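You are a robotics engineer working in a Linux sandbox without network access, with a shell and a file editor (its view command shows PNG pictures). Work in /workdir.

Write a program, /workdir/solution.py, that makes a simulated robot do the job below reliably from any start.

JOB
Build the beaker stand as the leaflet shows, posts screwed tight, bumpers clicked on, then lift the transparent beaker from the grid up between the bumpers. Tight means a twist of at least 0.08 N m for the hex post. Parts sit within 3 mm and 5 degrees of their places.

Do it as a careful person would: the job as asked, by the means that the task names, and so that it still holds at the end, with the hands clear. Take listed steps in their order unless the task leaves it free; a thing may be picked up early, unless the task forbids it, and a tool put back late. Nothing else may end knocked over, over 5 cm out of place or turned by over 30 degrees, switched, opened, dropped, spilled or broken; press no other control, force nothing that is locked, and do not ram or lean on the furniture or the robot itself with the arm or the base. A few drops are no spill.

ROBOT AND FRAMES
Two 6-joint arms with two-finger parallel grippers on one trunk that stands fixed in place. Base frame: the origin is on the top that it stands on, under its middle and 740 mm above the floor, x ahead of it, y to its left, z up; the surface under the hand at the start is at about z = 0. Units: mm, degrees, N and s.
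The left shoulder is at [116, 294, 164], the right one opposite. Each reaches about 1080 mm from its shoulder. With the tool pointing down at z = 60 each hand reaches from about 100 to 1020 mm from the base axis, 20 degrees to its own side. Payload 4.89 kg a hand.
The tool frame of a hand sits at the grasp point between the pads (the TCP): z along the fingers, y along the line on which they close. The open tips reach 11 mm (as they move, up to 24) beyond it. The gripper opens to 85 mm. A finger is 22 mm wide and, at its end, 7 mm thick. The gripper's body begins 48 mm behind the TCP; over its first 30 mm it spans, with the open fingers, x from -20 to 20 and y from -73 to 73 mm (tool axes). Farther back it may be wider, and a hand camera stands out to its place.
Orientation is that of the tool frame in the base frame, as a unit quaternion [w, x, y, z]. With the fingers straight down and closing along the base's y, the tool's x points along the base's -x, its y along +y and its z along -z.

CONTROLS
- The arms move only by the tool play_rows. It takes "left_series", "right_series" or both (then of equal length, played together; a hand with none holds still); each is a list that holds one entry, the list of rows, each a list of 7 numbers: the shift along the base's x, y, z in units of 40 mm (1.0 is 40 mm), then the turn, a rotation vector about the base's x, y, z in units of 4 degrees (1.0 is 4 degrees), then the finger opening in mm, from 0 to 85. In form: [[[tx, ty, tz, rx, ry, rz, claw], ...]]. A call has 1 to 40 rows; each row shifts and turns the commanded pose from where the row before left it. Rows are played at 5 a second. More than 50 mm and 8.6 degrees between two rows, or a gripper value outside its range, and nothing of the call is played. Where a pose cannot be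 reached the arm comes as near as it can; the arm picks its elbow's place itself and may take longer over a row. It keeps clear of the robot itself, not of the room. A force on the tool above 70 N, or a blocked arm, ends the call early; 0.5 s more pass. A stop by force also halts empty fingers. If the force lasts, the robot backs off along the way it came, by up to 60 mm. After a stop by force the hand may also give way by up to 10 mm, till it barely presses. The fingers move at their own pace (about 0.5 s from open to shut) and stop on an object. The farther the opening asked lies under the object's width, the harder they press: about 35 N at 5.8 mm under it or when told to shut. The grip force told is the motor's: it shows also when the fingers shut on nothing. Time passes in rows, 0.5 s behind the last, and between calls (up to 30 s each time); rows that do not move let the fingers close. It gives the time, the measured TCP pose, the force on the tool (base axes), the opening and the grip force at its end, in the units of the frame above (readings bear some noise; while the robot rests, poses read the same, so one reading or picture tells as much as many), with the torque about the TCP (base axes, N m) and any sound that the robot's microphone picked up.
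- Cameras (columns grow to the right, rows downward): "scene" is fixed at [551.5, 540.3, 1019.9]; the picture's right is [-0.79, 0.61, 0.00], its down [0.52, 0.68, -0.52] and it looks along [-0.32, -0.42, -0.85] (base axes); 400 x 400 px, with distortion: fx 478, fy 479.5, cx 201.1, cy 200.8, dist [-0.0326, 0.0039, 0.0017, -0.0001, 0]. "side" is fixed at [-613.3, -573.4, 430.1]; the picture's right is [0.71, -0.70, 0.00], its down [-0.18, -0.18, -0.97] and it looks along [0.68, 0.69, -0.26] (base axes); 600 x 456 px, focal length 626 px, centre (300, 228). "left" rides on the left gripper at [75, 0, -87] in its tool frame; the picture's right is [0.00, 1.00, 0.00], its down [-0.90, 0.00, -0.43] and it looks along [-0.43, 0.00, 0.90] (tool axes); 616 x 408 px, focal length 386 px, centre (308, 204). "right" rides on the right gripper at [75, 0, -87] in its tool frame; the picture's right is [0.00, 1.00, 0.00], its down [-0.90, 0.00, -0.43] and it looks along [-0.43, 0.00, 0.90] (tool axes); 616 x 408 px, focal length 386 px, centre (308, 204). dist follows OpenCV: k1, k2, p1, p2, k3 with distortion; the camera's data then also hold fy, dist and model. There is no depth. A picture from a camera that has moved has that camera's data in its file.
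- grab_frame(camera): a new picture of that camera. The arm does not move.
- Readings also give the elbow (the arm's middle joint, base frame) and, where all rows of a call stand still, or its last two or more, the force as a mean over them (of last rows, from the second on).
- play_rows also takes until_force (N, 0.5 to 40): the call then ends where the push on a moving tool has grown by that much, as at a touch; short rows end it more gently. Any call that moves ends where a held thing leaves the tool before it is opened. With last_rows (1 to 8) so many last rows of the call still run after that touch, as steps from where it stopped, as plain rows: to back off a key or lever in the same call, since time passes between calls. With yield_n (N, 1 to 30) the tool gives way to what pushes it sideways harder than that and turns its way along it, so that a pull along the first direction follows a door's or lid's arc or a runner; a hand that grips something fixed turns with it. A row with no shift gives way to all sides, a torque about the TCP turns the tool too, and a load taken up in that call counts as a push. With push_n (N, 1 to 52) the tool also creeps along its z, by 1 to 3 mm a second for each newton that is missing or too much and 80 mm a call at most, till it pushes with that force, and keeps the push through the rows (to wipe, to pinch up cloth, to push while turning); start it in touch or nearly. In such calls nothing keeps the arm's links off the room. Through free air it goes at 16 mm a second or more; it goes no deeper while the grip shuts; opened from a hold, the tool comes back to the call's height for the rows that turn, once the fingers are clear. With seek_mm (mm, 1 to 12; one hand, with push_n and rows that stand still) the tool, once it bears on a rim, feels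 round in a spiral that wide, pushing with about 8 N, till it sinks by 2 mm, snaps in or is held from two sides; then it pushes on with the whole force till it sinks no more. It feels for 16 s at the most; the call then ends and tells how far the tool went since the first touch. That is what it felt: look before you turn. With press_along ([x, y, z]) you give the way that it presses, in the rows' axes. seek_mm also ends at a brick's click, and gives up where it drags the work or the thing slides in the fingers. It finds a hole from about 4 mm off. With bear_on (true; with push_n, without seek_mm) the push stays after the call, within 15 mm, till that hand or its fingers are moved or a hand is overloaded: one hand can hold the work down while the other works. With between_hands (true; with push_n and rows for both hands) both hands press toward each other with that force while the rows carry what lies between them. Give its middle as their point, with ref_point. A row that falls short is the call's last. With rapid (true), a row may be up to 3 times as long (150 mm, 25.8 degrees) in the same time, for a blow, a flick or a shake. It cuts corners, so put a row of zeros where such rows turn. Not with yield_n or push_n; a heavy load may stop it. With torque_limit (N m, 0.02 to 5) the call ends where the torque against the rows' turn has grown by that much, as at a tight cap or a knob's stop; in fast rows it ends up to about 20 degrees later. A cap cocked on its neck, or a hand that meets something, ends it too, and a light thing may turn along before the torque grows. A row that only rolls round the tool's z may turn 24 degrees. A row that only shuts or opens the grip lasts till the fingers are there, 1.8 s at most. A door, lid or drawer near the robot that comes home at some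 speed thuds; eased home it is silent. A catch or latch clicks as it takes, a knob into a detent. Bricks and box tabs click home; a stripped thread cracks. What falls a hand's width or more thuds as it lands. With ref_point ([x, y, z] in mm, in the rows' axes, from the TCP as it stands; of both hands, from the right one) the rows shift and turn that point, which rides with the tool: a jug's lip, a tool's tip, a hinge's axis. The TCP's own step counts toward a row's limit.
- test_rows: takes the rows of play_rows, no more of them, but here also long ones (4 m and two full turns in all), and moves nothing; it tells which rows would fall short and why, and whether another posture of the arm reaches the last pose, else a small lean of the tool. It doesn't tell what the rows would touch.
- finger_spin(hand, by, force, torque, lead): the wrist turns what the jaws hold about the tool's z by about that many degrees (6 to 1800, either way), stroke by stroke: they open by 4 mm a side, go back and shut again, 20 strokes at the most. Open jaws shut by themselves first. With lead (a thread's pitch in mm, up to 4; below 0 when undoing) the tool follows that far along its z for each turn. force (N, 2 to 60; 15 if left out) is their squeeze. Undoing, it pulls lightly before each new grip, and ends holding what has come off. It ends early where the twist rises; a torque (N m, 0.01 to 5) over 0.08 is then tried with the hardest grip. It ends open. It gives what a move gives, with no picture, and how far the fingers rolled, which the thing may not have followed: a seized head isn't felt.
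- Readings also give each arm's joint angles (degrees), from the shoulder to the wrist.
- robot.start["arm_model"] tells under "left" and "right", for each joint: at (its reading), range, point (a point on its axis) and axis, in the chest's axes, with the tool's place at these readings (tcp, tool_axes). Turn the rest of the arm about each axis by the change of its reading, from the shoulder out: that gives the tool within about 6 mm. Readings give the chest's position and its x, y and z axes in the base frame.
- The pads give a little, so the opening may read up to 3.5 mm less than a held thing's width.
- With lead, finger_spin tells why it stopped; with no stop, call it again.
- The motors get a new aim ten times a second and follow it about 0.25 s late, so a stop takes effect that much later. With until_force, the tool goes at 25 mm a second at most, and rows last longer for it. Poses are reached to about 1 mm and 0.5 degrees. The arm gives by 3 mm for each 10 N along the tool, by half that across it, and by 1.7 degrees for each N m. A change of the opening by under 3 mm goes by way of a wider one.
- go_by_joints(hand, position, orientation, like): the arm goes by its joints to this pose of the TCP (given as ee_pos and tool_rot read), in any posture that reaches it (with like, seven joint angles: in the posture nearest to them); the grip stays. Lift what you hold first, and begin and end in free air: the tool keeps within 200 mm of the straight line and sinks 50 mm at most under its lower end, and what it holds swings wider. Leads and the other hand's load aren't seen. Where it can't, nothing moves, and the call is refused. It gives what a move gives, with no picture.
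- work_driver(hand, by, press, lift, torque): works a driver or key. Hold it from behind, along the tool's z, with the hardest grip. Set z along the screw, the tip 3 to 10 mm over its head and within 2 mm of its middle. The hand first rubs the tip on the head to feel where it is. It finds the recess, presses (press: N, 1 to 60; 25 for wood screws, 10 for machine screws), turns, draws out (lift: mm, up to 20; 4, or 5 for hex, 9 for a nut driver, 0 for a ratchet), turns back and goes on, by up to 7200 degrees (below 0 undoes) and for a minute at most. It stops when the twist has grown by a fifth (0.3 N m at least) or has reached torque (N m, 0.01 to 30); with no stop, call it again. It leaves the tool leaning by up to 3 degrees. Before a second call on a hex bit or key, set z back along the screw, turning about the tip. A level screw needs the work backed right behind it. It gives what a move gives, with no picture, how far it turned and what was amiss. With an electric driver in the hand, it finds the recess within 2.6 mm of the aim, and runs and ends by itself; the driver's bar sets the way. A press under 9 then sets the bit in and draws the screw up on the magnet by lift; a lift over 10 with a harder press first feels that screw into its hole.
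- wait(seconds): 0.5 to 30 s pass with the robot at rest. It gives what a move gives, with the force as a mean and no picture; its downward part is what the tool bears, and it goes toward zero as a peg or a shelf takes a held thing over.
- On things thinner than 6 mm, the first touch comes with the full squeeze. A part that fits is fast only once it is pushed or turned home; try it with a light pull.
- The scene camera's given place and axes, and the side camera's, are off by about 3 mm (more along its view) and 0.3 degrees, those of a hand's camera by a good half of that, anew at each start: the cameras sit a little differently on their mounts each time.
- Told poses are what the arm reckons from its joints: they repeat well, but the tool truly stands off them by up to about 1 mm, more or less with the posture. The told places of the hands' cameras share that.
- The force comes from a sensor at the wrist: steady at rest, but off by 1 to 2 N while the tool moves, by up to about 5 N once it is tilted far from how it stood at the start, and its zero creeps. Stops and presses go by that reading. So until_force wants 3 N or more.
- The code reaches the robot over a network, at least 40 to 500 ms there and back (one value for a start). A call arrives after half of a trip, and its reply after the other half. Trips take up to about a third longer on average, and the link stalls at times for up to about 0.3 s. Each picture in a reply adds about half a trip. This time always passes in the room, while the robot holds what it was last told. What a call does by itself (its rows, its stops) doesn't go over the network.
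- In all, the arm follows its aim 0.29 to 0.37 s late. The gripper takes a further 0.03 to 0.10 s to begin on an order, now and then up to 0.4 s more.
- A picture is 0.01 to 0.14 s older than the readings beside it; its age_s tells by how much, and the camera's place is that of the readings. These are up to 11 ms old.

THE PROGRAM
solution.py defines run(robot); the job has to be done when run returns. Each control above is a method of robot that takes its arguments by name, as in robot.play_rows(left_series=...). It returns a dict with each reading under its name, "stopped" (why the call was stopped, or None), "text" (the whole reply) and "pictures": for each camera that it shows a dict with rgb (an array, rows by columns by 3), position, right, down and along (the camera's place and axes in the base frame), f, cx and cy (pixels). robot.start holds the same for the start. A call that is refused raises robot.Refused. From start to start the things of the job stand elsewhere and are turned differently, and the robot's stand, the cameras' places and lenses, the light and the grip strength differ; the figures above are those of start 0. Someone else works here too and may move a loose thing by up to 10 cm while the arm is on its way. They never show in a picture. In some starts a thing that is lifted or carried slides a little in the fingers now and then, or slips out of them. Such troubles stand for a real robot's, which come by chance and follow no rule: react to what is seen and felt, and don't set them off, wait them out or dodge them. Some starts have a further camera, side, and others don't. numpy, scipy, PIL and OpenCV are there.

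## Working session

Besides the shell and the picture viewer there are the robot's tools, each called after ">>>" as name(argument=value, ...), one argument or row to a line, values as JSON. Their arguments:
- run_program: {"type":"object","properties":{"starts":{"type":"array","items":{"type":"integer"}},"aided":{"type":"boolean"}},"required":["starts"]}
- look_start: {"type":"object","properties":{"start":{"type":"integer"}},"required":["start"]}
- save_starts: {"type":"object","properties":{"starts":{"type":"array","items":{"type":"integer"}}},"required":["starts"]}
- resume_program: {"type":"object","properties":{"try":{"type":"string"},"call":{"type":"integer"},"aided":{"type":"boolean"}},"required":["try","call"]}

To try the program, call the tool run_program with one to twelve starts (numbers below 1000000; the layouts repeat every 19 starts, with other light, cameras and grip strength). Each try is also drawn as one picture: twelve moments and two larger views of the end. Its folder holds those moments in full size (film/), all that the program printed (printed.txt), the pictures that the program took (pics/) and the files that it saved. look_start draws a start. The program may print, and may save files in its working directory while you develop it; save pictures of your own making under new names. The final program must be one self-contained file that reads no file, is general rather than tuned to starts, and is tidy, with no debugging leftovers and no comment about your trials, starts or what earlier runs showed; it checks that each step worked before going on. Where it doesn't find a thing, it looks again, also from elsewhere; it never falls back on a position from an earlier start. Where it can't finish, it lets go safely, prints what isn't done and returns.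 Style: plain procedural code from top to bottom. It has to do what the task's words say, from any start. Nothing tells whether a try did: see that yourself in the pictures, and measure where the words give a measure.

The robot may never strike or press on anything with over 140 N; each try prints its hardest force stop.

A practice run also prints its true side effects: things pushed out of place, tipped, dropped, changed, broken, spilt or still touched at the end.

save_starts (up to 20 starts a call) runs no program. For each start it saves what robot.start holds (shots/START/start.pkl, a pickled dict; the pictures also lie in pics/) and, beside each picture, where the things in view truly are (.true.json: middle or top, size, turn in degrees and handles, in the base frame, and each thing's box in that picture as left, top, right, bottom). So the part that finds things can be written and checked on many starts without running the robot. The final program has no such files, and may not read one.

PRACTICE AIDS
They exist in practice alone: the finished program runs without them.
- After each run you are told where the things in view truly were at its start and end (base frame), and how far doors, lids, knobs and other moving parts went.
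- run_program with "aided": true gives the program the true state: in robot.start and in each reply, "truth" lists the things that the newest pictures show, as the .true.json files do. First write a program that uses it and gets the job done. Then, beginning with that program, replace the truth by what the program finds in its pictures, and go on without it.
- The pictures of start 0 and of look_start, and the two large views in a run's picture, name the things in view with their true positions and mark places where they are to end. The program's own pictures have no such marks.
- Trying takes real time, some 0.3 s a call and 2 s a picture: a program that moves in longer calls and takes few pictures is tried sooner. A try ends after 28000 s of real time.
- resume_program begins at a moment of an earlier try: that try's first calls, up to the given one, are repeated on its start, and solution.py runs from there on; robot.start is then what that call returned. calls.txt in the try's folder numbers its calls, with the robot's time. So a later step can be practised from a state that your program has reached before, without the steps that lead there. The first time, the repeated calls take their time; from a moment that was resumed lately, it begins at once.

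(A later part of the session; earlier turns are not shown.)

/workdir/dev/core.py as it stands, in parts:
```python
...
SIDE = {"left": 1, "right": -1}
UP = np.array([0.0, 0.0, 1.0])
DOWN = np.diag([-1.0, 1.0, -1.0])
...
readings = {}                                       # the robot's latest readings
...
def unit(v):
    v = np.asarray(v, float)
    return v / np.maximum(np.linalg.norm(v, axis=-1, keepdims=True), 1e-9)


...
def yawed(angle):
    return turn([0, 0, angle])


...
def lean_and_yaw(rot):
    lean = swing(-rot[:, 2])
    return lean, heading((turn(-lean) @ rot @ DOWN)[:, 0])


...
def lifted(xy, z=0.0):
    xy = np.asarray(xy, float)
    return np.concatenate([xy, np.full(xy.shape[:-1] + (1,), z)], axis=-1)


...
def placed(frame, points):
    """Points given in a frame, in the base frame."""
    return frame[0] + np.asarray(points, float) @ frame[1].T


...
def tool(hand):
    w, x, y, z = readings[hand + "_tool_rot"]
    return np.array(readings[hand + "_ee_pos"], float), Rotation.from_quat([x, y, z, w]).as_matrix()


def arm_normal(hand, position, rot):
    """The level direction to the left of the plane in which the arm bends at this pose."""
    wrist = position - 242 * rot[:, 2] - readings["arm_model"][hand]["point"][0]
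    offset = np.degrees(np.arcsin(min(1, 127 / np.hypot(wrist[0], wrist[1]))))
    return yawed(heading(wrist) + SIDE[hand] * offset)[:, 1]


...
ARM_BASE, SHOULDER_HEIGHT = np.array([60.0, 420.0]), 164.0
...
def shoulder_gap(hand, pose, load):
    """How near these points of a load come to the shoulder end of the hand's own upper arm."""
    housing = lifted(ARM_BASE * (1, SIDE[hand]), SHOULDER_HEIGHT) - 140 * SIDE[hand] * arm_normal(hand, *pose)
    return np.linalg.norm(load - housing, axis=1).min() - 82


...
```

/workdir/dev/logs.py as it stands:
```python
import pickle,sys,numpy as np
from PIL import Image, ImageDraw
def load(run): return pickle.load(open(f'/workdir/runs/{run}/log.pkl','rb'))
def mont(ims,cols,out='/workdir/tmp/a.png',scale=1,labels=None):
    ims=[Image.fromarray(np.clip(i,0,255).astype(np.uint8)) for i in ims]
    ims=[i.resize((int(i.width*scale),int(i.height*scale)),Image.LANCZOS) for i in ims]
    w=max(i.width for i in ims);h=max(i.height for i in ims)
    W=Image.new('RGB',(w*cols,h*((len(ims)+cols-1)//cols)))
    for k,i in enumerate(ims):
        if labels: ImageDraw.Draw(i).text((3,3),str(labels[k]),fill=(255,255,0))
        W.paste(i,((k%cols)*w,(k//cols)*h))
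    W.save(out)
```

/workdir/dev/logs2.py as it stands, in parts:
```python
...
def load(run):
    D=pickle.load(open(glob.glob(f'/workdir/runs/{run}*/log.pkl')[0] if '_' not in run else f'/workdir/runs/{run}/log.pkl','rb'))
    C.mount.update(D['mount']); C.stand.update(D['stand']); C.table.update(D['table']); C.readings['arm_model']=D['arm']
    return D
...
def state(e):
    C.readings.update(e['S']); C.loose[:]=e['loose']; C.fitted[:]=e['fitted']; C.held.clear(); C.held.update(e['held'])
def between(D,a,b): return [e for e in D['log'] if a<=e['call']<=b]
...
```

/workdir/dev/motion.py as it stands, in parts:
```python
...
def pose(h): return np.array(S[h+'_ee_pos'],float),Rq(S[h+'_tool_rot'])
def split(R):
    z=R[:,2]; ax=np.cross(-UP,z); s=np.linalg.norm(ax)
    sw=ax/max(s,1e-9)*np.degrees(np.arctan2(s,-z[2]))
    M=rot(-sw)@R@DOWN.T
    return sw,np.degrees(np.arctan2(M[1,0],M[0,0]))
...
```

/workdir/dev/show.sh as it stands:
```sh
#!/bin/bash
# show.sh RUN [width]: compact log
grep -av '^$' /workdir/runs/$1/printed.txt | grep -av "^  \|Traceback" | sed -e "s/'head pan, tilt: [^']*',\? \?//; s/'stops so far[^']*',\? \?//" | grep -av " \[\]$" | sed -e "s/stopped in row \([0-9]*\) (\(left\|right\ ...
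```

```bash
cd /workdir && cat > tmp/d.py <<'E'
import re,glob,numpy as np,collections
cnt=collections.Counter(); offs=collections.defaultdict(list)
for f in sorted(glob.glob('runs/02[3-9]*/printed.txt')):
    kind=None; seg=None
    for l in open(f,errors='ignore'):
        m=re.search(r'  hold \w+ .* yaw \S+ (hex post|spacer|bumper|plain deck|pinned deck|beaker)',l)
        if m: kind=m[1]
        if re.search(r'\]   seat \[',l): seg=[]
        elif seg is not None:
            seg.append(l)
            if '  seated' in l or l.startswith('Trying'):
                nl=sum("['lower']" in x for x in seg); ns=sum("first touch" in x for x in seg); ni=sum('inhand' in x for x in seg)
                key=(kind,nl,ni,ns,'seated' if 'seated' in l else l[14:50].strip())
                cnt[key]+=1
                if nl>1: print(f[5:16],l[:100].strip())
                m=re.search(r'off \[(.*?)\]',l)
                if m: offs[kind].append(float(m[1].split()[2]))
                seg=None
for k in sorted(cnt): print(k,cnt[k])
for k in offs: print(k,np.percentile(offs[k],[0,2,10,50,90,98,100]).round(1))
E
python tmp/d.py; dev/show.sh 029_start59 200 | sed -n '/^\[166\]/,/^\[185\]/p'
```

```text
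029_start36 [157]   seated left [417.9 -50.8  78.7] lean [-0.2 -0.1] yaw -60 off [ 0.1  0.1 -3. ] False nudge [0
('beaker', 1, 0, 0, 'seated') 29
('bumper', 0, 0, 0, 'the bumper slipped out of the finger') 19
('bumper', 0, 1, 0, 'the bumper slipped out of the finger') 1
('bumper', 1, 1, 0, 'seated') 134
('bumper', 1, 2, 0, 'seated') 3
('hex post', 0, 0, 0, 'the hex post has slid to the finger') 1
('hex post', 0, 0, 0, 'the hex post slipped out of the fing') 11
('hex post', 1, 1, 0, 'seated') 134
('hex post', 1, 2, 0, 'seated') 16
('hex post', 1, 2, 1, 'seated') 5
('hex post', 2, 3, 1, 'seated') 1
('pinned deck', 0, 0, 0, 'the pinned deck slipped out of the f') 4
('pinned deck', 1, 1, 0, 'seated') 38
('plain deck', 0, 0, 0, 'the plain deck slipped out of the fi') 3
('plain deck', 1, 1, 0, 'seated') 38
('plain deck', 1, 2, 0, 'seated') 1
('spacer', 0, 0, 0, 'the spacer has slid to the finger ti') 1
('spacer', 0, 0, 0, 'the spacer slipped out of the finger') 18
('spacer', 0, 1, 0, 'the spacer slipped out of the finger') 1
('spacer', 1, 1, 0, 'seated') 143
('spacer', 1, 2, 0, 'seated') 16
('spacer', 1, 2, 1, 'seated') 2
hex post [-3.   1.7  2.4  3.4  4.8  6.6  8. ]
plain deck [-0.2 -0.   0.2  0.5  0.9  1.3  1.5]
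spacer [-3.9 -1.8 -0.7  0.2  1.4  3.2  4.2]
pinned deck [-3.3 -1.6  0.2  0.6  1.1  1.5  2.2]
bumper [-4.8 -1.9 -1.4 -0.6  0.2  0.7  4.4]
beaker [0.5 0.5 1.  1.4 1.8 2.1 2.3]
[166]   hold left [344.8 149.3  45. ] lean [0.1 0.1] yaw -61 hex post [-5.5 -0.  39.8] ax [0.002, -0.0, -1.0] w19.2
[167]   seat [ 50.8 -50.8]
[172]   inhand hex post [370.8 -51.9  78.3] t0 y30 s0.00 slid [ 0.1  0.1 19. ] truth-c [-2.8  2.9 -0.3] yaw -91.0 tilt 6
[174]    ['lower'] l [367.7, -47.0, 83.1] F [0.3, 0.8, 0.1] o 18.8 ['r18 touch']
[175]   inhand hex post [370.3 -51.5  54.3] t0 y30 s0.00 slid [-0.  0.  8.] truth-c [-2.3  3.5  7.7] yaw -90.0 tilt 5
[175]   seated left [367.7 -47.   83.1] lean [0.2 0.1] yaw -60 off [-0.1  0.3  4. ] False nudge [0. 0. 0.]
[178]    ['screw_tight'] l [369.9, -51.3, 65.5] F [0.9, -0.5, 0.7] o 29.2 ['fingers rolled: 1030.0', 'strokes: 7']
[179]    ['screw_tight'] l [370.0, -51.3, 65.6] F [0.9, 0.9, 0.0] o 29.2 ['fingers rolled: 29.0', 'strokes: 2', 'stopped: the twist at the wrist rose to the torque asked for']
[180] FETCH t332 hex post [392.5 130.2  43.3] t0 y43 s0.40
[192] stock cpu81 spacer [431.2  22.5  34.5] t0 y0 s0.42; hex post [311.2 182.   43. ] t0 y32 s0.39; hex post [392.6 130.4  43.3] t0 y43 s0.37
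[196]   resighted grasp hex post [392.6 130.5  43.3] t0 y43 s0.28 moved [-0.  0.  0.]
[198]   hold left [392.6 130.2  44.6] lean [0.  0.4] yaw -47 hex post [ 0.   0.  39.3] ax [0.005, -0.0, -1.0] w19.2
[199]   seat [50.8 50.8]
[204]   inhand hex post [370.3  50.   96.9] t0 y30 s0.00 slid [ 0.  0. -0.] truth-c [-1.3  1.   1.1] yaw -91.0 tilt 0
[206]    ['lower'] l [370.2, 49.6, 54.9] F [0.7, 0.0, 0.9] o 19.2 ['r26 touch']
[206]   seated left [370.2  49.6  54.9] lean [0.6 0.3] yaw -60 off [-0.4 -0.1  3.3] False nudge [-0.2  0.2  0. ]
[209]    ['screw_tight'] l [369.9, 50.3, 64.6] F [0.6, 0.1, 0.7] o 29.2 ['fingers rolled: 1020.0', 'strokes: 7']
[210]    ['screw_tight'] l [369.7, 50.2, 64.4] F [1.1, -0.4, 0.0] o 29.2 ['fingers rolled: 62.0', 'strokes: 3', 'stopped: the twist at the wrist rose to the torque asked for']
[211] FETCH t464 hex post [236.6 144.8  42.8] t0 y28 s0.34
[223] stock cpu87 bumper [168.5  48.    9.7] t0 y0 s0.56; hex post [311.3 181.5  43.5] t0 y32 s0.38; hex post [237.  144.3  43.4] t0 y30 s0.35
[227]   resighted grasp hex post [236.7 144.4  43.4] t0 y30 s0.36 moved [-0.3  0.1  0. ]
[229]   hold left [236.9 143.9  44.2] lean [-0.   0.2] yaw -60 hex post [ 0.4  0.  38.8] ax [0.001, 0.0, -1.0] w19.2
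[230]   seat [-50.8 -50.8]
[235]   inhand hex post [268.4 -51.3  98.1] t0 y30 s0.00 slid [ 0. -0. -1.] truth-c [-1.4  0.3 -0.1] yaw -90.0 tilt 0
[237]    ['lower'] l [268.5, -51.9, 54.1] F [0.7, 0.4, 1.3] o 18.8 ['r25 touch']
[237]   seated left [268.5 -51.9  54.1] lean [0.1 0.1] yaw -60 off [-0.  -0.2  4. ] False nudge [-0.5  0.3  0. ]
[240]    ['screw_tight'] l [267.8, -51.2, 64.4] F [0.7, 0.0, 0.3] o 29.2 ['fingers rolled: 1040.0', 'strokes: 7']
[241]    ['screw_tight'] l [267.7, -51.2, 64.3] F [1.2, 0.1, 0.4] o 29.2 ['fingers rolled: 29.0', 'strokes: 2', 'stopped: the twist at the wrist rose to the torque asked for']
[242] FETCH t597 hex post [311.3 181.5  43.5] t0 y32 s0.38
[254] stock cpu94 hex post [311.4 181.8  43.3] t0 y32 s0.33
[258]   resighted grasp hex post [311.3 181.9  43.3] t0 y33 s0.32 moved [-0.1  0.   0. ]
[260]   hold left [311.5 181.8  44.4] lean [-0.3 -0.1] yaw 2 hex post [ 0.2  0.  39.1] ax [-0.002, 0.0, -1.0] w19.2
[261]   seat [-50.8  50.8]
[266]   inhand hex post [268.5  51.3  96.9] t0 y-30 s0.00 slid [0. 0. 0.] truth-c [-1.5  0.7  1.1] yaw -150.0 tilt 0
[268]    ['lower'] l [268.5, 49.9, 54.5] F [1.0, 0.2, 1.2] o 19.2 ['r26 touch']
[268]   seated left [268.5  49.9  54.5] lean [-0.2  0.1] yaw -61 off [ 0.2 -0.4  3.1] False nudge [-0.8  0.4  0. ]
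[271]    ['screw_tight'] l [268.0, 50.4, 67.7] F [0.2, 0.3, 0.6] o 29.2 ['fingers rolled: 1030.0', 'strokes: 7']
[272]    ['screw_tight'] l [268.0, 50.4, 67.3] F [0.7, 0.0, -0.2] o 29.2 ['fingers rolled: 39.0', 'strokes: 2', 'stopped: the twist at the wrist rose to the torque asked for']
[273]   verify
[285]   resighted verify hex post [370.2 -51.8  50.8] t0 y33 s0.37 moved [-0.2  0.   0.5]
[285]   resighted verify hex post [370.4  50.1  50.3] t0 y30 s0.38 moved [-0.2  0.2  0. ]
[285]   resighted verify hex post [268.5 -51.7  50.1] t0 y29 s0.38 moved [-0.3 -0.  -0.2]
[285]   resighted verify hex post [268.7  50.2  50.2] t0 y28 s0.40 moved [-0.3  0.2 -0.1]
[285] FETCH t745 plain deck [286.9 376.5  16.5] t8 y-156 s0.43
[297] stock cpu98 plain deck [286.3 376.8  16.9] t9 y24 s0.45
[301]   resighted grasp plain deck [286.4 376.6  16.9] t9 y24 s0.55 moved [ 0.1 -0.2  0. ]
[303]   hold left [349.7 407.   40.2] lean [0.2 3.8] yaw -66 plain deck [ -2.9 -68.6  27.4] ax [0.173, -0.0, -0.985] w2.8
[304]   seat [0. 0.]
[309]   resighted check_hold plain deck [319.5   1.  124.2] t2 y-0 s0.48 moved [ 0.9  0.7 -1.9]
[309]   resighted check_hold plain deck [319.5   1.  123.9] t1 y-0 s0.47 moved [ 0.9  0.2 -0.1]
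[309]   resighted check_hold plain deck [319.3   0.9 123.7] t1 y-1 s0.43 moved [0.8 0.2 2.6]
[309]   resighted check_hold plain deck [319.1   0.9 123.3] t2 y-1 s0.35 moved [ 0.5 -0.3  5.2]
[309]   resighted check_hold plain deck [319.5   1.  124.2] t2 y-0 s0.49 moved [ 0.9  0.3 -2.9]
[309]   resighted check_hold plain deck [319.4   1.4 117.1] t8 y-0 s0.24 moved [ 0.8 -0.3  2. ]
[309]   inhand plain deck [319.5   1.  124.2] t2 y-0 s0.00 slid [0.4 0.9 2. ] truth-c [-1.5 -0.   6.8] yaw 89.0 tilt 1
[311]    ['lower'] l [387.7, -2.7, 103.2] F [0.5, -0.5, -1.0] o 3.2 ['r34 touch']
[311]   seated left [387.7  -2.7 103.2] lean [10.2  1.6] yaw -90 off [0.4 0.1 0.5] False nudge [-0.9  0.4  0. ]
[313]   verify
[325]   resighted verify plain deck [319.5  -1.   75.6] t0 y-0 s0.36 moved [-0.2 -0.1  0.4]
[325] FETCH t814 spacer [431.2  22.5  34.5] t0 y0 s0.42
[337] stock cpu106 spacer [431.6  22.2  33.4] t0 y0 s0.45
[341]   resighted grasp spacer [431.6  22.3  33.4] t0 y-1 s0.43 moved [-0.   0.1  0. ]
[343]   hold left [432.1  21.8  38.2] lean [-0.3 -0.2] yaw 0 spacer [ 0.7  0.  39.3] ax [-0.004, 0.0, -1.0] w18.0
[343] INJECTED STUD spacer 47.37293628023533
Trying again: the spacer has slid to the finger tips
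[346]   recover
[347]   put_aside
[352]   inhand spacer [532.2 279.9  73.7] t0 y0 s0.00 slid [0. 0. 2.] truth-c [-2.2 -0.9  0.3] yaw 0.0 tilt 2
[354]    ['lower'] l [532.6, 280.0, 86.4] F [1.3, -0.7, 0.7] o 8.0 ['r23 touch']
[356] FETCH t868 spacer [139.4 -83.9  36.1] t0 y0 s0.33
[370] stock cpu110 bumper [190.1 -87.7  10.7] t0 y0 s0.57; bumper [ 131.2 -174.6   11. ] t0 y0 s0.56; spacer [139.5 -83.9  34.7] t0 y0 s0.47
[374]   resighted grasp spacer [139.6 -83.9  34.7] t0 y-5 s0.51 moved [0.1 0.  0. ]
[376]   hold right [139.4 -83.9  38.8] lean [0.1 0.1] yaw 60 spacer [-0.  -0.  38.6] ax [-0.001, -0.0, -1.0] w17.6
[377]   seat [ 50.8 -50.8]
[380] INJECTED DROP spacer row 9
Trying again: the spacer slipped out of the fingers
[380]   recover
[393] stock cpu114 beaker [ 320.3 -165.7   91.5] t0 y35 s0.26; bumper [189.9 -88.5  11.3] t0 y0 s0.54; spacer [296.1 -61.4 110.6] t0 y0 s0.37
[393] FETCH t926 spacer [296.1 -61.4 110.6] t0 y0 s0.37
[405] stock cpu117 beaker [ 320.3 -165.7   91.5] t0 y35 s0.26; bumper [190.  -87.9  10.8] t0 y0 s0.59; spacer [296.2 -61.3 110.4] t0 y0 s0.39
[409]   resighted grasp spacer [296.4 -61.2 110.4] t0 y-3 s0.42 moved [ 0.2  0.1 -0. ]
[411]   hold right [296.8 -61.  115. ] lean [0.2 0.1] yaw -15 spacer [ 0.3 -0.  39.1] ax [0.003, -0.0, -1.0] w18.0
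[412]   seat [ 50.8 -50.8]
[417]   inhand spacer [368.6 -51.9 158.6] t0 y60 s0.00 slid [0. 0. 0.] truth-c [ 0.4 -0.1  0.4] yaw -108.0 tilt 0
[419]    ['lower'] r [369.1, -51.2, 115.2] F [1.2, 0.5, -0.3] o 18.0 ['r31 touch']
[419]   seated right [369.1 -51.2 115.2] lean [-0.   0.1] yaw 45 off [0.4 0.5 0.1] False nudge [0. 0. 0.]
[421] FETCH t976 spacer [122.3  51.9  31.8] t0 y0 s0.31
[435] stock cpu121 bumper [168.4  47.8   9.7] t0 y0 s0.52; spacer [122.4  51.4  33.7] t0 y0 s0.43; spacer [114.5  91.8  33.2] t0 y0 s0.42
[440]   resighted grasp spacer [122.2  51.3  33.7] t0 y1 s0.38 moved [-0.2 -0.1  0. ]
[442]   hold left [122.7  51.   38.3] lean [0.2 0.1] yaw -90 spacer [ 0.2 -0.  39.1] ax [0.004, -0.0, -1.0] w18.0
[443]   seat [50.8 50.8]
[448]   inhand spacer [369.3  49.8 158.4] t0 y45 s0.00 slid [-0.  0.  0.] truth-c [-1.3  0.2  0.6] yaw 160.0 tilt 0
[450]    ['lower'] l [370.0, 49.7, 114.4] F [0.9, 0.4, 0.9] o 18.0 ['r31 touch']
[450]   seated left [370.   49.7 114.4] lean [0.3 0.1] yaw -45 off [ 0.1 -0.2  0.1] False nudge [-0.9  0.4  0. ]
[452] FETCH t1039 spacer [114.5  91.8  33.2] t0 y0 s0.42
[464] stock cpu124 bumper [168.2  47.6  10.2] t0 y0 s0.52; spacer [114.5  91.8  34. ] t0 y0 s0.45
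[469]   resighted grasp spacer [114.4  91.6  34. ] t0 y-3 s0.43 moved [-0.  -0.1  0. ]
[471]   hold left [114.4  91.6  38.1] lean [-0.3 -0.1] yaw -60 spacer [ 0.3  0.  38.6] ax [-0.005, 0.0, -1.0] w18.0
[472]   seat [-50.8 -50.8]
[475]    ['hover_over'] l [268.7, -52.1, 186.9] F [0.6, -0.1, 0.6] o 0.0 ['heard: thud', 'r12 the held thing left the tool; the comma']
Trying again: the spacer slipped out of the fingers
[475]   recover
[490] stock cpu128 beaker [ 321.  -165.4   91.6] t0 y34 s0.32; bumper [ 131.2 -174.8   11.3] t0 y0 s0.59; bumper [190.  -87.9  11.2] t0 y0 s0.59; bumper [166.5  47.4  10.9] t0 y0 s0.58; spacer [214.4 
[490] FETCH t1104 spacer [214.4 -10.1  18.4] t113 y21 s0.30
[504] stock cpu132 bumper [191.7 -87.7   9.7] t0 y0 s0.57; bumper [168.4  48.    9.5] t0 y0 s0.55; spacer [216.5  -9.2  15. ] t105 y21 s0.42
[508]   resighted grasp spacer [215.9  -9.4  15. ] t105 y21 s0.40 moved [-0.6 -0.1  0. ]
[510]   hold left [193.1 -18.3  27.8] lean [  5.6 -14.2] yaw 22 spacer [-55.   -0.   18.9] ax [1.0, -0.0, -0.001] w17.6
[511]   put_aside
[516]   resighted check_hold spacer [164.6 126.6  47. ] t91 y-26 s0.40 moved [ 1.2 -1.4 -2. ]
[516]   resighted check_hold spacer [164.6 126.6  46.9] t91 y-77 s0.40 moved [ 0.6 -0.4 -1.1]
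[516]   resighted check_hold spacer [164.1 127.3  48.1] t90 y10 s0.39 moved [ 1.3 -1.8 -2.9]
[516]   resighted check_hold spacer [163.3 129.   43.2] t79 y118 s0.28 moved [ 0.6 -0.1  0.4]
[516]   resighted check_hold spacer [165.  125.9  45.9] t92 y-31 s0.42 moved [ 1.7 -2.1  0.9]
[516]   resighted check_hold spacer [163.8 127.7  48.6] t90 y139 s0.39 moved [ 0.7 -0.7  2.7]
[516]   inhand spacer [165.  125.9  45.9] t92 y-31 s0.00 slid [-2.6  0.7  1.8] truth-c [-2.   3.1  4.1] yaw 30.0 tilt 90
[518]    ['lower'] l [153.5, 147.8, 27.4] F [1.1, 0.0, 0.3] o 17.6 ['r28 touch']
[520] FETCH t1166 spacer [164. 128.   9.] t90 y-150 s0.50
[532] stock cpu136 bumper [168.3  48.   10. ] t0 y0 s0.55; spacer [163.8 130.    7.8] t91 y-78 s0.42
[536]   resighted grasp spacer [163.5 129.5   7.8] t91 y-77 s0.43 moved [-0.3 -0.5  0. ]
[538]   hold left [174.5 111.4  26.9] lean [-0.6 -0.4] yaw -61 spacer [-12.9  -0.   19. ] ax [1.0, -0.0, -0.003] w17.6
[539]   hand_over
[546]   resighted check_hold spacer [445.5 -29.1 201.6] t49 y-88 s0.30 moved [ 1.  -0.7 -0.9]
[546]   resighted check_hold spacer [445.6 -29.1 201.7] t50 y-87 s0.33 moved [1.1 0.2 0.5]
[546]   resighted check_hold spacer [445.3 -31.4 194.9] t62 y-89 s0.29 moved [ 0.8 -0.2 -0.1]
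[546]   resighted check_hold spacer [444.4 -28.1 199.6] t46 y-89 s0.23 moved [-0.1  0.4  0.1]
[546]   resighted check_hold spacer [444.2 -25.3 193.7] t37 y-89 s0.20 moved [-0.3  0.  -0.2]
[546]   resighted check_hold spacer [445.5 -29.1 201.7] t50 y-89 s0.32 moved [ 1.  -0.3 -1.2]
[546]   inhand spacer [445.6 -29.1 201.7] t50 y-87 s0.00 slid [-0. -1. -2.] truth-c [-1.6  0.1  0.3] yaw -110.0 tilt 50
[548]   resighted hand_over spacer [443.5 -28.5 201.6] t50 y-87 s0.39 moved [-2.1  0.7 -0.1]
[550]   hold right [443.4 -44.4 215.1] lean [50.   0.2] yaw 92 spacer [ 0.1 -0.  55.4] ax [-0.001, -0.0, -1.0] w17.6
[554]   seat [-50.8 -50.8]
[559]   inhand spacer [267.4 -52.4 156.9] t0 y-135 s0.00 slid [-0.  0.  1.] truth-c [-0.4 -0.6  2.1] yaw -150.0 tilt 0
[561]    ['lower'] r [266.7, -51.5, 130.4] F [1.1, 0.8, 0.1] o 17.6 ['r33 touch']
[561]   seated right [266.7 -51.5 130.4] lean [ 0.3 -0. ] yaw 45 off [-0.2  0.8 -1.9] False nudge [0. 0. 0.]
[563] FETCH t1245 spacer [532.  280.   34.5] t0 y0 s0.50
[577] stock cpu139 bumper [436.2 279.9   9.4] t0 y0 s0.56; spacer [532.  278.8  33.3] t0 y0 s0.42
[581]   resighted grasp spacer [532.2 278.7  33.3] t0 y-0 s0.44 moved [ 0.2 -0.   0. ]
[583]   hold left [532.2 279.   37.9] lean [-0.1  0.2] yaw 0 spacer [-0.1 -0.  39.1] ax [0.004, 0.0, -1.0] w18.0
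[584]   seat [-50.8  50.8]
[589]   inhand spacer [268.6  50.4 156.8] t0 y45 s0.00 slid [-0. -0.  1.] truth-c [-1.6 -0.4  2.2] yaw 45.0 tilt 0
[591]    ['lower'] l [268.4, 50.6, 114.0] F [0.6, -0.3, 0.6] o 18.0 ['r32 touch']
[591]   seated left [268.4  50.6 114. ] lean [-0.2  0.3] yaw 45 off [ 0.2  0.1 -1.4] False nudge [-0.9  0.4  0. ]
[593]   verify
[605]   resighted verify spacer [370.4 -52.  110.2] t0 y60 s0.39 moved [-0.  -0.3  0.4]
[605]   resighted verify spacer [370.6  50.2 110.3] t0 y46 s0.37 moved [0.  0.3 0.5]
[605]   resighted verify spacer [268.4 -51.7 109.8] t0 y-134 s0.41 moved [-0.4 -0.1 -0. ]
[605]   resighted verify spacer [268.3  50.  109.6] t0 y44 s0.45 moved [-0.6  0.  -0.1]
[605] FETCH t1312 pinned deck [ 390.5 -356.7   14.8] t8 y100 s0.46
[619] stock cpu142 pinned deck [ 390.3 -356.8   15. ] t8 y100 s0.50
[623]   resighted grasp pinned deck [ 390.6 -356.6   15. ] t8 y100 s0.51 moved [0.3 0.2 0. ]
[625]   hold right [ 382.8 -289.5   42.9] lean [-0.4  8. ] yaw 10 pinned deck [  0.3 -68.   27. ] ax [-0.001, -0.007, -1.0] w2.8
[626]   seat [0. 0.]
[629] INJECTED DROP pinned deck row 24
[629]    ['hover_over'] r [297.3, -105.7, 234.0] F [1.2, 0.3, -0.1] o 0.0 ['heard: thud']
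Trying again: the pinned deck slipped out of the fingers
[629]   recover
[642] stock cpu145 pinned deck [ 409.6 -233.5   19.2] t13 y-22 s0.38; beaker [ 319.5 -164.5   91.5] t0 y35 s0.31; bumper [ 131.2 -174.8   11.3] t0 y0 s0.59; bumper [189.9 -87.9  10.9] t0 y0 s0.56
[642] FETCH t1372 pinned deck [ 409.6 -233.5   19.2] t13 y-22 s0.38
[654] stock cpu148 pinned deck [ 409.7 -233.4   19.6] t13 y-22 s0.46; beaker [ 319.5 -164.5   91.5] t0 y35 s0.31
[658]   resighted grasp pinned deck [ 409.6 -233.6   19.6] t13 y-22 s0.49 moved [-0.  -0.2  0. ]
[660]   hold right [ 477.3 -260.5   29.3] lean [ 5.  12.5] yaw 68 pinned deck [ 0.3 68.6 26.4] ax [-0.001, 0.001, -1.0] w2.8
[661]   seat [0. 0.]
[666]   resighted check_hold pinned deck [318.6  -4.8 181.1] t1 y3 s0.13 moved [ 0.9 -3.4 -2.6]
[666]   resighted check_hold pinned deck [319.3  -1.1 168.4] t1 y1 s0.18 moved [ 1.6 -0.1  2.8]
[666]   resighted check_hold pinned deck [319.2  -1.3 172.1] t2 y1 s0.20 moved [ 1.5 -0.4  3.4]
[666]   resighted check_hold pinned deck [319.2  -1.5 173.9] t1 y1 s0.21 moved [ 1.5 -0.2 -0.7]
[666]   resighted check_hold pinned deck [318.    0.7 165.8] t4 y1 s0.14 moved [0.2 1.2 3.1]
[666]   resighted check_hold pinned deck [317.8  -2.8 188.5] t7 y0 s0.15 moved [ 0.  -0.3  1.8]
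[666]   inhand pinned deck [319.2  -1.5 173.9] t1 y1 s0.00 slid [ 0.2 -1.6  9.7] truth-c [ 0.8  1.5 -0.9] yaw -90.0 tilt 9
[668]    ['lower'] r [384.6, -2.0, 170.8] F [1.2, 0.2, -0.5] o 2.8 ['r30 touch']
[668]   seated right [384.6  -2.  170.8] lean [-0.2  0.9] yaw 89 off [-0.5 -0.3 -3.3] False nudge [0. 0. 0.]
[670]   verify
[684]   resighted verify pinned deck [319.2  -0.9 139. ] t0 y-0 s0.49 moved [-0.5  0.   0.7]
[684] FETCH t1445 bumper [189.9 -87.9  10.9] t0 y0 s0.56
[698] stock cpu153 bumper [189.8 -87.7  11. ] t0 y0 s0.58; bumper [ 131.  -174.7   11.2] t0 y0 s0.51
[702]   resighted grasp bumper [189.9 -87.6  11. ] t0 y-3 s0.49 moved [ 0.1  0.1 -0. ]
[704]   hold right [190.3 -87.9  28.6] lean [0.4 0.2] yaw 60 bumper [ 0.2  0.  28.1] ax [-0.004, -0.0, -1.0] w16.8
[705]   seat [41.9  0. ]
[710]   inhand bumper [359.   -1.6 198.1] t0 y-45 s0.00 slid [-0. -0.  0.] truth-c [ 1.   0.6 -0.1] yaw 30.0 tilt 0
[712]    ['lower'] r [359.8, -0.7, 168.4] F [1.2, 0.4, -0.2] o 16.8 ['heard: snap', 'r30 touch']
[712]   seated right [359.8  -0.7 168.4] lean [-0.1 -0.2] yaw 15 off [ 0.3  0.4 -0.5] True nudge [0. 0. 0.]
[714] FETCH t1499 bumper [168.3  48.   10. ] t0 y0 s0.55
[728] stock cpu157 bumper [168.5  48.   10. ] t0 y0 s0.54
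[732]   resighted grasp bumper [168.2  48.1  10. ] t0 y-3 s0.45 moved [-0.3  0.1  0. ]
[734]   hold left [167.6  48.   27.8] lean [-0.1 -0.3] yaw -45 bumper [-0.3  0.  28.3] ax [-0.006, 0.0, -1.0] w16.8
[735]   seat [ 0.  41.9]
[740]   inhand bumper [318.8  41.2 197.2] t0 y-0 s0.00 slid [ 0. -0.  0.] truth-c [-0.8  0.8  0.8] yaw -98.0 tilt 1
[742]    ['lower'] l [318.4, 41.5, 167.9] F [0.5, 0.5, 0.5] o 16.8 ['heard: snap', 'r30 touch']
[742]   seated left [318.4  41.5 167.9] lean [-0.4 -0.4] yaw -45 off [-0.  -0.3 -0.5] True nudge [-0.9  0.4  0. ]
[744] FETCH t1552 bumper [ 131.  -174.7   11.2] t0 y0 s0.51
[758] stock cpu159 bumper [ 130.8 -174.5   11.1] t0 y0 s0.56
[762]   resighted grasp bumper [ 131.  -174.8   11.1] t0 y2 s0.50 moved [ 0.2 -0.3  0. ]
[764]   hold right [ 131.5 -174.6   27.8] lean [-0.3  0.1] yaw 45 bumper [ 0.3  0.  27.2] ax [0.005, 0.0, -1.0] w16.8
[765]   seat [  0.  -41.9]
[770]   inhand bumper [317.5 -43.5 198.2] t0 y-0 s0.00 slid [-0. -0.  0.] truth-c [ 0.5  0.5 -0.2] yaw 9.0 tilt 1
[772]    ['lower'] r [317.8, -43.0, 167.1] F [1.0, 0.9, -0.2] o 16.8 ['heard: snap', 'r31 touch']
[772]   seated right [317.8 -43.  167.1] lean [-0.1  0.1] yaw 45 off [-0.1 -0.1 -0.9] True nudge [0. 0. 0.]
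[774] FETCH t1606 bumper [436.2 279.9   9.4] t0 y0 s0.56
[788] stock cpu161 bumper [436.3 279.8   9.8] t0 y0 s0.59
[792]   resighted grasp bumper [436.2 279.8   9.8] t0 y0 s0.47 moved [-0.1 -0.   0. ]
[794]   hold left [436.6 279.9  27.6] lean [0.1 0.1] yaw -0 bumper [ 0.3 -0.  28.3] ax [0.002, 0.0, -1.0] w16.8
[795]   seat [-41.9   0. ]
[800]   inhand bumper [277.3  -0.6 197.4] t0 y-30 s0.00 slid [ 0.  0. -0.] truth-c [-1.3  0.6  0.6] yaw -29.0 tilt 0
[802]    ['lower'] l [277.2, -0.6, 167.4] F [0.7, 0.0, 1.2] o 16.8 ['heard: snap', 'r30 touch']
[802]   seated left [277.2  -0.6 167.4] lean [0.3 0.2] yaw -30 off [-0.   0.1 -1. ] True nudge [-0.9  0.4  0. ]
[804]   verify
[816]   resighted verify bumper [362.   -0.3 149.5] t0 y-46 s0.49 moved [ 0.4  0.6 -1. ]
[816]   resighted verify bumper [319.4  42.4 149.1] t0 y0 s0.52 moved [-0.3  1.4 -1.5]
[816]   resighted verify bumper [319.3 -43.  149.2] t0 y-1 s0.48 moved [-0.3 -0.2 -1.4]
[816]   resighted verify bumper [276.6  -0.3 149.2] t0 y-30 s0.53 moved [-1.1  0.6 -1.4]
[816] FETCH t1674 beaker [ 319.5 -164.5   91.5] t0 y35 s0.31
[830] stock cpu164 beaker [ 319.9 -164.5   91.7] t0 y34 s0.28
[834]   resighted grasp beaker [ 320.4 -164.3   91.7] t0 y34 s0.19 moved [0.5 0.2 0. ]
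[836]   hold right [ 266.3 -201.7   86.2] lean [0.3 0.1] yaw 34 beaker [-65.4   0.4  54.6] ax [-0.002, 0.006, -1.0] w17.2
[837]   seat [0. 0.]
[843]    ['lower'] r [271.7, -48.2, 194.4] F [0.7, 0.0, -2.0] o 17.2 ['r40 touch']
[843]   seated right [271.7 -48.2 194.4] lean [ 0.5 -0. ] yaw 45 off [ 0.3 -0.1  1.3] False nudge [0. 0. 0.]
[845]   verify
[859]   resighted verify beaker [319.   -1.1 198.9] t0 y46 s0.29 moved [-0.7 -0.2  0.6]
The stand is built and the beaker stands on it.
cpu 165 pictures 160 calls 861 rss 1109
```

```bash
cd /workdir && grep -a "" runs/029_start47/printed.txt | sed -n '/^\[78[0-9]\] FETCH/,/FETCH t.*XXX/p' | head -24 | cut -c1-330; cat > tmp/d.py <<'E'
import sys; sys.path.insert(0,'/workdir/dev')
from logs2 import *
D=load('029_start47')
for e in between(D,765,860):
    if e['hand']=='right':
        state(e); p=C.tool('right'); print(e['call'],e['stack'][-1],p[0],'yaw %.0f'%C.lean_and_yaw(p[1])[1],e['S']['right_joint angles'])
print(sorted(D['states'])[-12:])
E
python tmp/d.py
```

```text
[782] FETCH t1729 bumper [  99.4 -220.2   11. ] t0 y0 s0.55
[785]   test: right hand would fall short: row 2, 3 (row 2: the arm would meet the robot's body; short by 14.0 mm and 4.0 degrees; no clear posture reaches the last
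[786]   test: right hand would fall short: row 3, 4 (row 3: the arm would meet the robot's body; short by 9.0 mm and 3.0 degrees; no clear posture reaches the last 
[789]    ['views_around'] r [120.3, -232.4, 202.0] F [0.6, 0.8, -0.4] o 84.7 ['stopped in row 20 (right hand): the arm was blocked (arm near the robo']
Trying again: the right hand stopped short: stopped in row 20 (right hand): the arm was blocked (arm near the robot's body); the commanded pose is now the measured one
[789]   recover
[803] stock cpu187 beaker [ 271.  -266.5   84.7] t0 y30 s0.25; bumper [  99.4 -220.3   11. ] t0 y0 s0.58
[803] FETCH t1757 bumper [ 492.  -376.    10.5] t0 y0 s0.50
[815] stock cpu188 bumper [ 491.6 -375.9   11.2] t0 y0 s0.58
[819]   resighted grasp bumper [ 491.3 -375.7   11.2] t0 y-2 s0.50 moved [-0.2  0.2 -0. ]
[821]   hold right [ 491.4 -375.6   28.4] lean [ 0.2 -0.1] yaw 0 bumper [-0.  -0.  27.7] ax [-0.002, -0.0, -1.0] w16.8
[822]   seat [  0.  -41.9]
[827]   inhand bumper [ 268.5 -141.9  197.9] t0 y30 s0.00 slid [-0. -0.  0.] truth-c [-0.5  0.9 -0.9] yaw -70.0 tilt 0
[829]    ['lower'] r [268.0, -142.3, 168.6] F [0.1, 0.7, 0.6] o 16.8 ['heard: snap', 'stopped in row 29 (right hand): the force on the tool changed by as mu']
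[829]   seated right [ 268.  -142.3  168.6] lean [-0.2  0.3] yaw 30 off [-0.5 -0.5  0.4] True nudge [0.  0.3 0. ]
[831] FETCH t1808 bumper [  99.4 -220.3   11. ] t0 y0 s0.58
[832]   test: right hand would fall short: row 2, 3 (row 2: the arm would meet the robot's body; short by 22.0 mm and 0.0 degrees; no clear posture reaches the last
[833]   test: right hand would fall short: row 2, 3 (row 2: the arm would meet the robot's body; short by 9.0 mm and 1.0 degrees; no clear posture reaches the last 
[835]   test: right hand would fall short: row 3, 4 (row 3: the arm would meet the robot's body; short by 16.0 mm and 7.0 degrees; no clear posture reaches the last
[836]   test: right hand would fall short: row 3, 4 (row 3: the arm would meet the robot's body; short by 10.0 mm and 5.0 degrees; no clear posture reaches the last
[842]   test: right hand would fall short: row 11, 12, 13, 14, 15, 16 (row 11: the arm would meet the robot's body; short by 2.0 mm and 6.0 degrees; another posture
[843]   test: right hand would fall short: row 8, 9, 10, 11, 12, 13, 14, 15, 16, 17, 18 (row 8: the arm would meet the robot's body; short by 0.0 mm and 8.0 degrees
[847]   test: right hand would fall short: row 5, 6, 7, 8, 9, 10, 11, 12, 13, 14, 15, 16, 17, 18, 19, 20, 21 (row 5: the arm would meet the robot's body; short by 2
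[848]   test: right hand would fall short: row 6, 7, 8, 9, 10, 11, 12, 13, 14, 15, 16, 17, 18, 19, 20, 21, 22, 23, 24 (row 6: the arm would meet the robot's body; s
766 views_around [ 165.8 -224.5  167.6] yaw 105 [24.2, -47.4, 0.0, 143.5, 96.1, 89.8, -80.4]
770 grasp [ 147.4 -180.4  115.5] yaw -30 [50.8, -30.2, 0.0, 147.9, 119.6, 101.9, 80.3]
778 check_hold [262.2 -65.6 216.3] yaw 44 [40.6, -17.9, 0.0, 128.1, 122.0, 89.1, -3.7]
796 views_around [ 167.2 -259.7  203.3] yaw 150 [12.1, -55.7, 0.0, 139.5, 83.8, 89.9, -137.7]
800 views_around [  66.4 -231.3  203.8] yaw 0 [42.6, -57.1, 0.0, 139.7, 82.7, 89.9, 42.6]
803 views_around [ 134.6 -179.4  203.9] yaw -105 [40.8, -40.4, 0.0, 136.5, 95.9, 90.1, 145.8]
809 views_around [ 498.7 -353.1  131.1] yaw -105 [-8.8, -0.4, 0.0, 123.8, 123.1, 90.2, 96.1]
812 views_around [ 468.2 -376.3  131. ] yaw -0 [-12.9, -5.3, 0.0, 128.4, 122.8, 90.1, -12.7]
815 views_around [ 497.2 -398.9  131.5] yaw 105 [-14.9, -1.3, 0.0, 124.6, 123.1, 90.4, -120.1]
819 grasp [ 492.2 -376.   113.7] yaw -0 [-12.0, -0.2, 0.0, 126.7, 126.5, 90.3, -11.8]
827 check_hold [ 268.3 -142.   215.1] yaw 30 [30.5, -22.0, 0.0, 127.1, 105.4, 90.1, 0.4]
841 views_around [ 105.  -196.7  132.1] yaw -105 [42.7, -44.1, 0.0, 148.1, 104.0, 90.1, 147.6]
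846 views_around [  76.1 -220.5  131.6] yaw 0 [43.7, -53.1, 0.0, 149.8, 96.7, 90.2, 43.5]
[524, 552, 587, 618, 677, 724, 754, 782, 803, 831, 910, 1005]
```

```bash
cd /workdir && cat > tmp/d.py <<'E'
import sys; sys.path.insert(0,'/workdir/dev')
from logs2 import *
from core import *
def g(hand,pose):
    across = SIDE[hand] * arm_normal(hand, *pose)
    wrist = pose[0] - 242 * pose[1][:, 2]
    bend = wrist - 100 * SIDE[hand] * unit(np.cross(pose[1][:, 2], across))
    shoulder, forearm = lifted(ARM_BASE * (1, SIDE[hand]), SHOULDER_HEIGHT), bend + 127 * across
    ahead = (forearm - shoulder) @ np.cross(SIDE[hand] * across, UP)
    out=[]
    for pts in ([(0,50,11),(0,-50,11)],[(0,73,-63),(0,-73,-63)],[(100,0,-97)],[(-55,0,-100)]):
        out.append(shoulder_gap(hand,pose,placed(pose,pts)))
    return np.array(out),round(ahead),round(np.linalg.norm(forearm-shoulder))
R=[]
for run in ('029_start47','027_start38','029_start57','027_start28'):
    D=load(run)
    for e in D['log']:
        h=e['hand']; readings.update(e['S']); p=tool(h); r=g(h,p)
        if r[0].min()<40: R.append((r[0].min(),run,e['call'],e['stack'][-1],p[0],round(lean_and_yaw(p[1])[1]),r,e['S'][h+'_joint angles'][1:4:2]))
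for r in sorted(R,key=lambda r:r[0])[:16]: print(*r[1:])
for h,p,y in (('right',(120.3,-232.4,202),150),('left',(91.4,222.5,185),-105),('left',(91.4,222.5,199),-105)):
    for z in (p[2],131): print('blocked',z,g(h,(np.array([p[0],p[1],z]),yawed(y)@DOWN)))
E
python tmp/d.py
```

```text
027_start38 560 views_around [138.6 249.4 203.5] -150 (array([ 28.9,  59.8, 176. ,  95.1]), 38, 284) [-57.2, 139.7]
027_start38 609 views_around [138.4 248.5 203.1] -150 (array([ 29.8,  60.3, 176.7,  95.7]), 40, 284) [-56.9, 139.7]
029_start47 896 grasp [ 101.  -216.7  115.4] 45 (array([ 92.6, 102.7,  30.8, 161.5]), 119, 240) [-36.8, 146.4]
027_start28 1333 views_around [ 138.3 -202.3  129.6] 45 (array([113. , 112.5,  34.2, 174.2]), 93, 228) [-42.9, 148.2]
027_start38 714 grasp [ 66.8 210.8 114.7] -46 (array([130.6, 129.3,  35.2, 182.5]), 114, 227) [-36.8, 148.5]
029_start47 800 views_around [  66.4 -231.3  203.8] 0 (array([ 35.3,  66.7,  82. , 149.7]), 38, 284) [-57.1, 139.7]
027_start28 1370 views_around [  66.8 -232.6  204.1] 0 (array([ 36.1,  68. ,  81.7, 150.4]), 39, 285) [-57.0, 139.6]
029_start57 358 views_around [248.4 385.7 181.7] 75 (array([ 37.1,  57.3,  64. , 141.3]), 43, 263) [-56.5, 142.8]
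029_start57 522 views_around [ 68.4 213.2 154.8] -105 (array([ 42.6,  37.6,  85. , 134.8]), 63, 241) [-51.6, 146.2]
027_start38 378 views_around [248.5 386.8 182.4] 75 (array([ 37.8,  58.3,  64.2, 142. ]), 43, 264) [-56.5, 142.7]
027_start38 579 views_around [ 67.3 213.1 154.3] -105 (array([ 42.8,  37.9,  85.1, 135.1]), 64, 241) [-51.4, 146.2]
029_start47 904 views_around [ 148.4 -245.1  203.4] 150 (array([ 38.6,  66.2, 184.4, 102.1]), 49, 286) [-54.8, 139.5]
029_start57 353 views_around [248.5 473.8 181.7] -75 (array([ 39. ,  56.7, 177.6,  84.1]), 50, 265) [-54.9, 142.6]
027_start38 356 views_around [248.9 387.1 183.1] 75 (array([ 39. ,  59.5,  65.5, 143.4]), 45, 265) [-56.1, 142.6]
027_start38 564 views_around [ 37.7 222.1 203.3] 0 (array([ 40. ,  65.6, 100.5, 155.8]), 53, 286) [-53.9, 139.3]
blocked 202 (array([ 33.8,  58.9, 177.8, 107.5]), 51, 285)
blocked 131 (array([ 38.9,  20.7, 149.1,  64.1]), 51, 215)
blocked 185 (array([ 28.6,  42.1, 109. , 137.1]), 54, 269)
blocked 131 (array([ 36.6,  14.1,  81.2, 112.6]), 54, 216)
blocked 199 (array([ 30.7,  51.9, 117.9, 145.1]), 54, 282)
blocked 131 (array([ 36.6,  14.1,  81.2, 112.6]), 54, 216)
```

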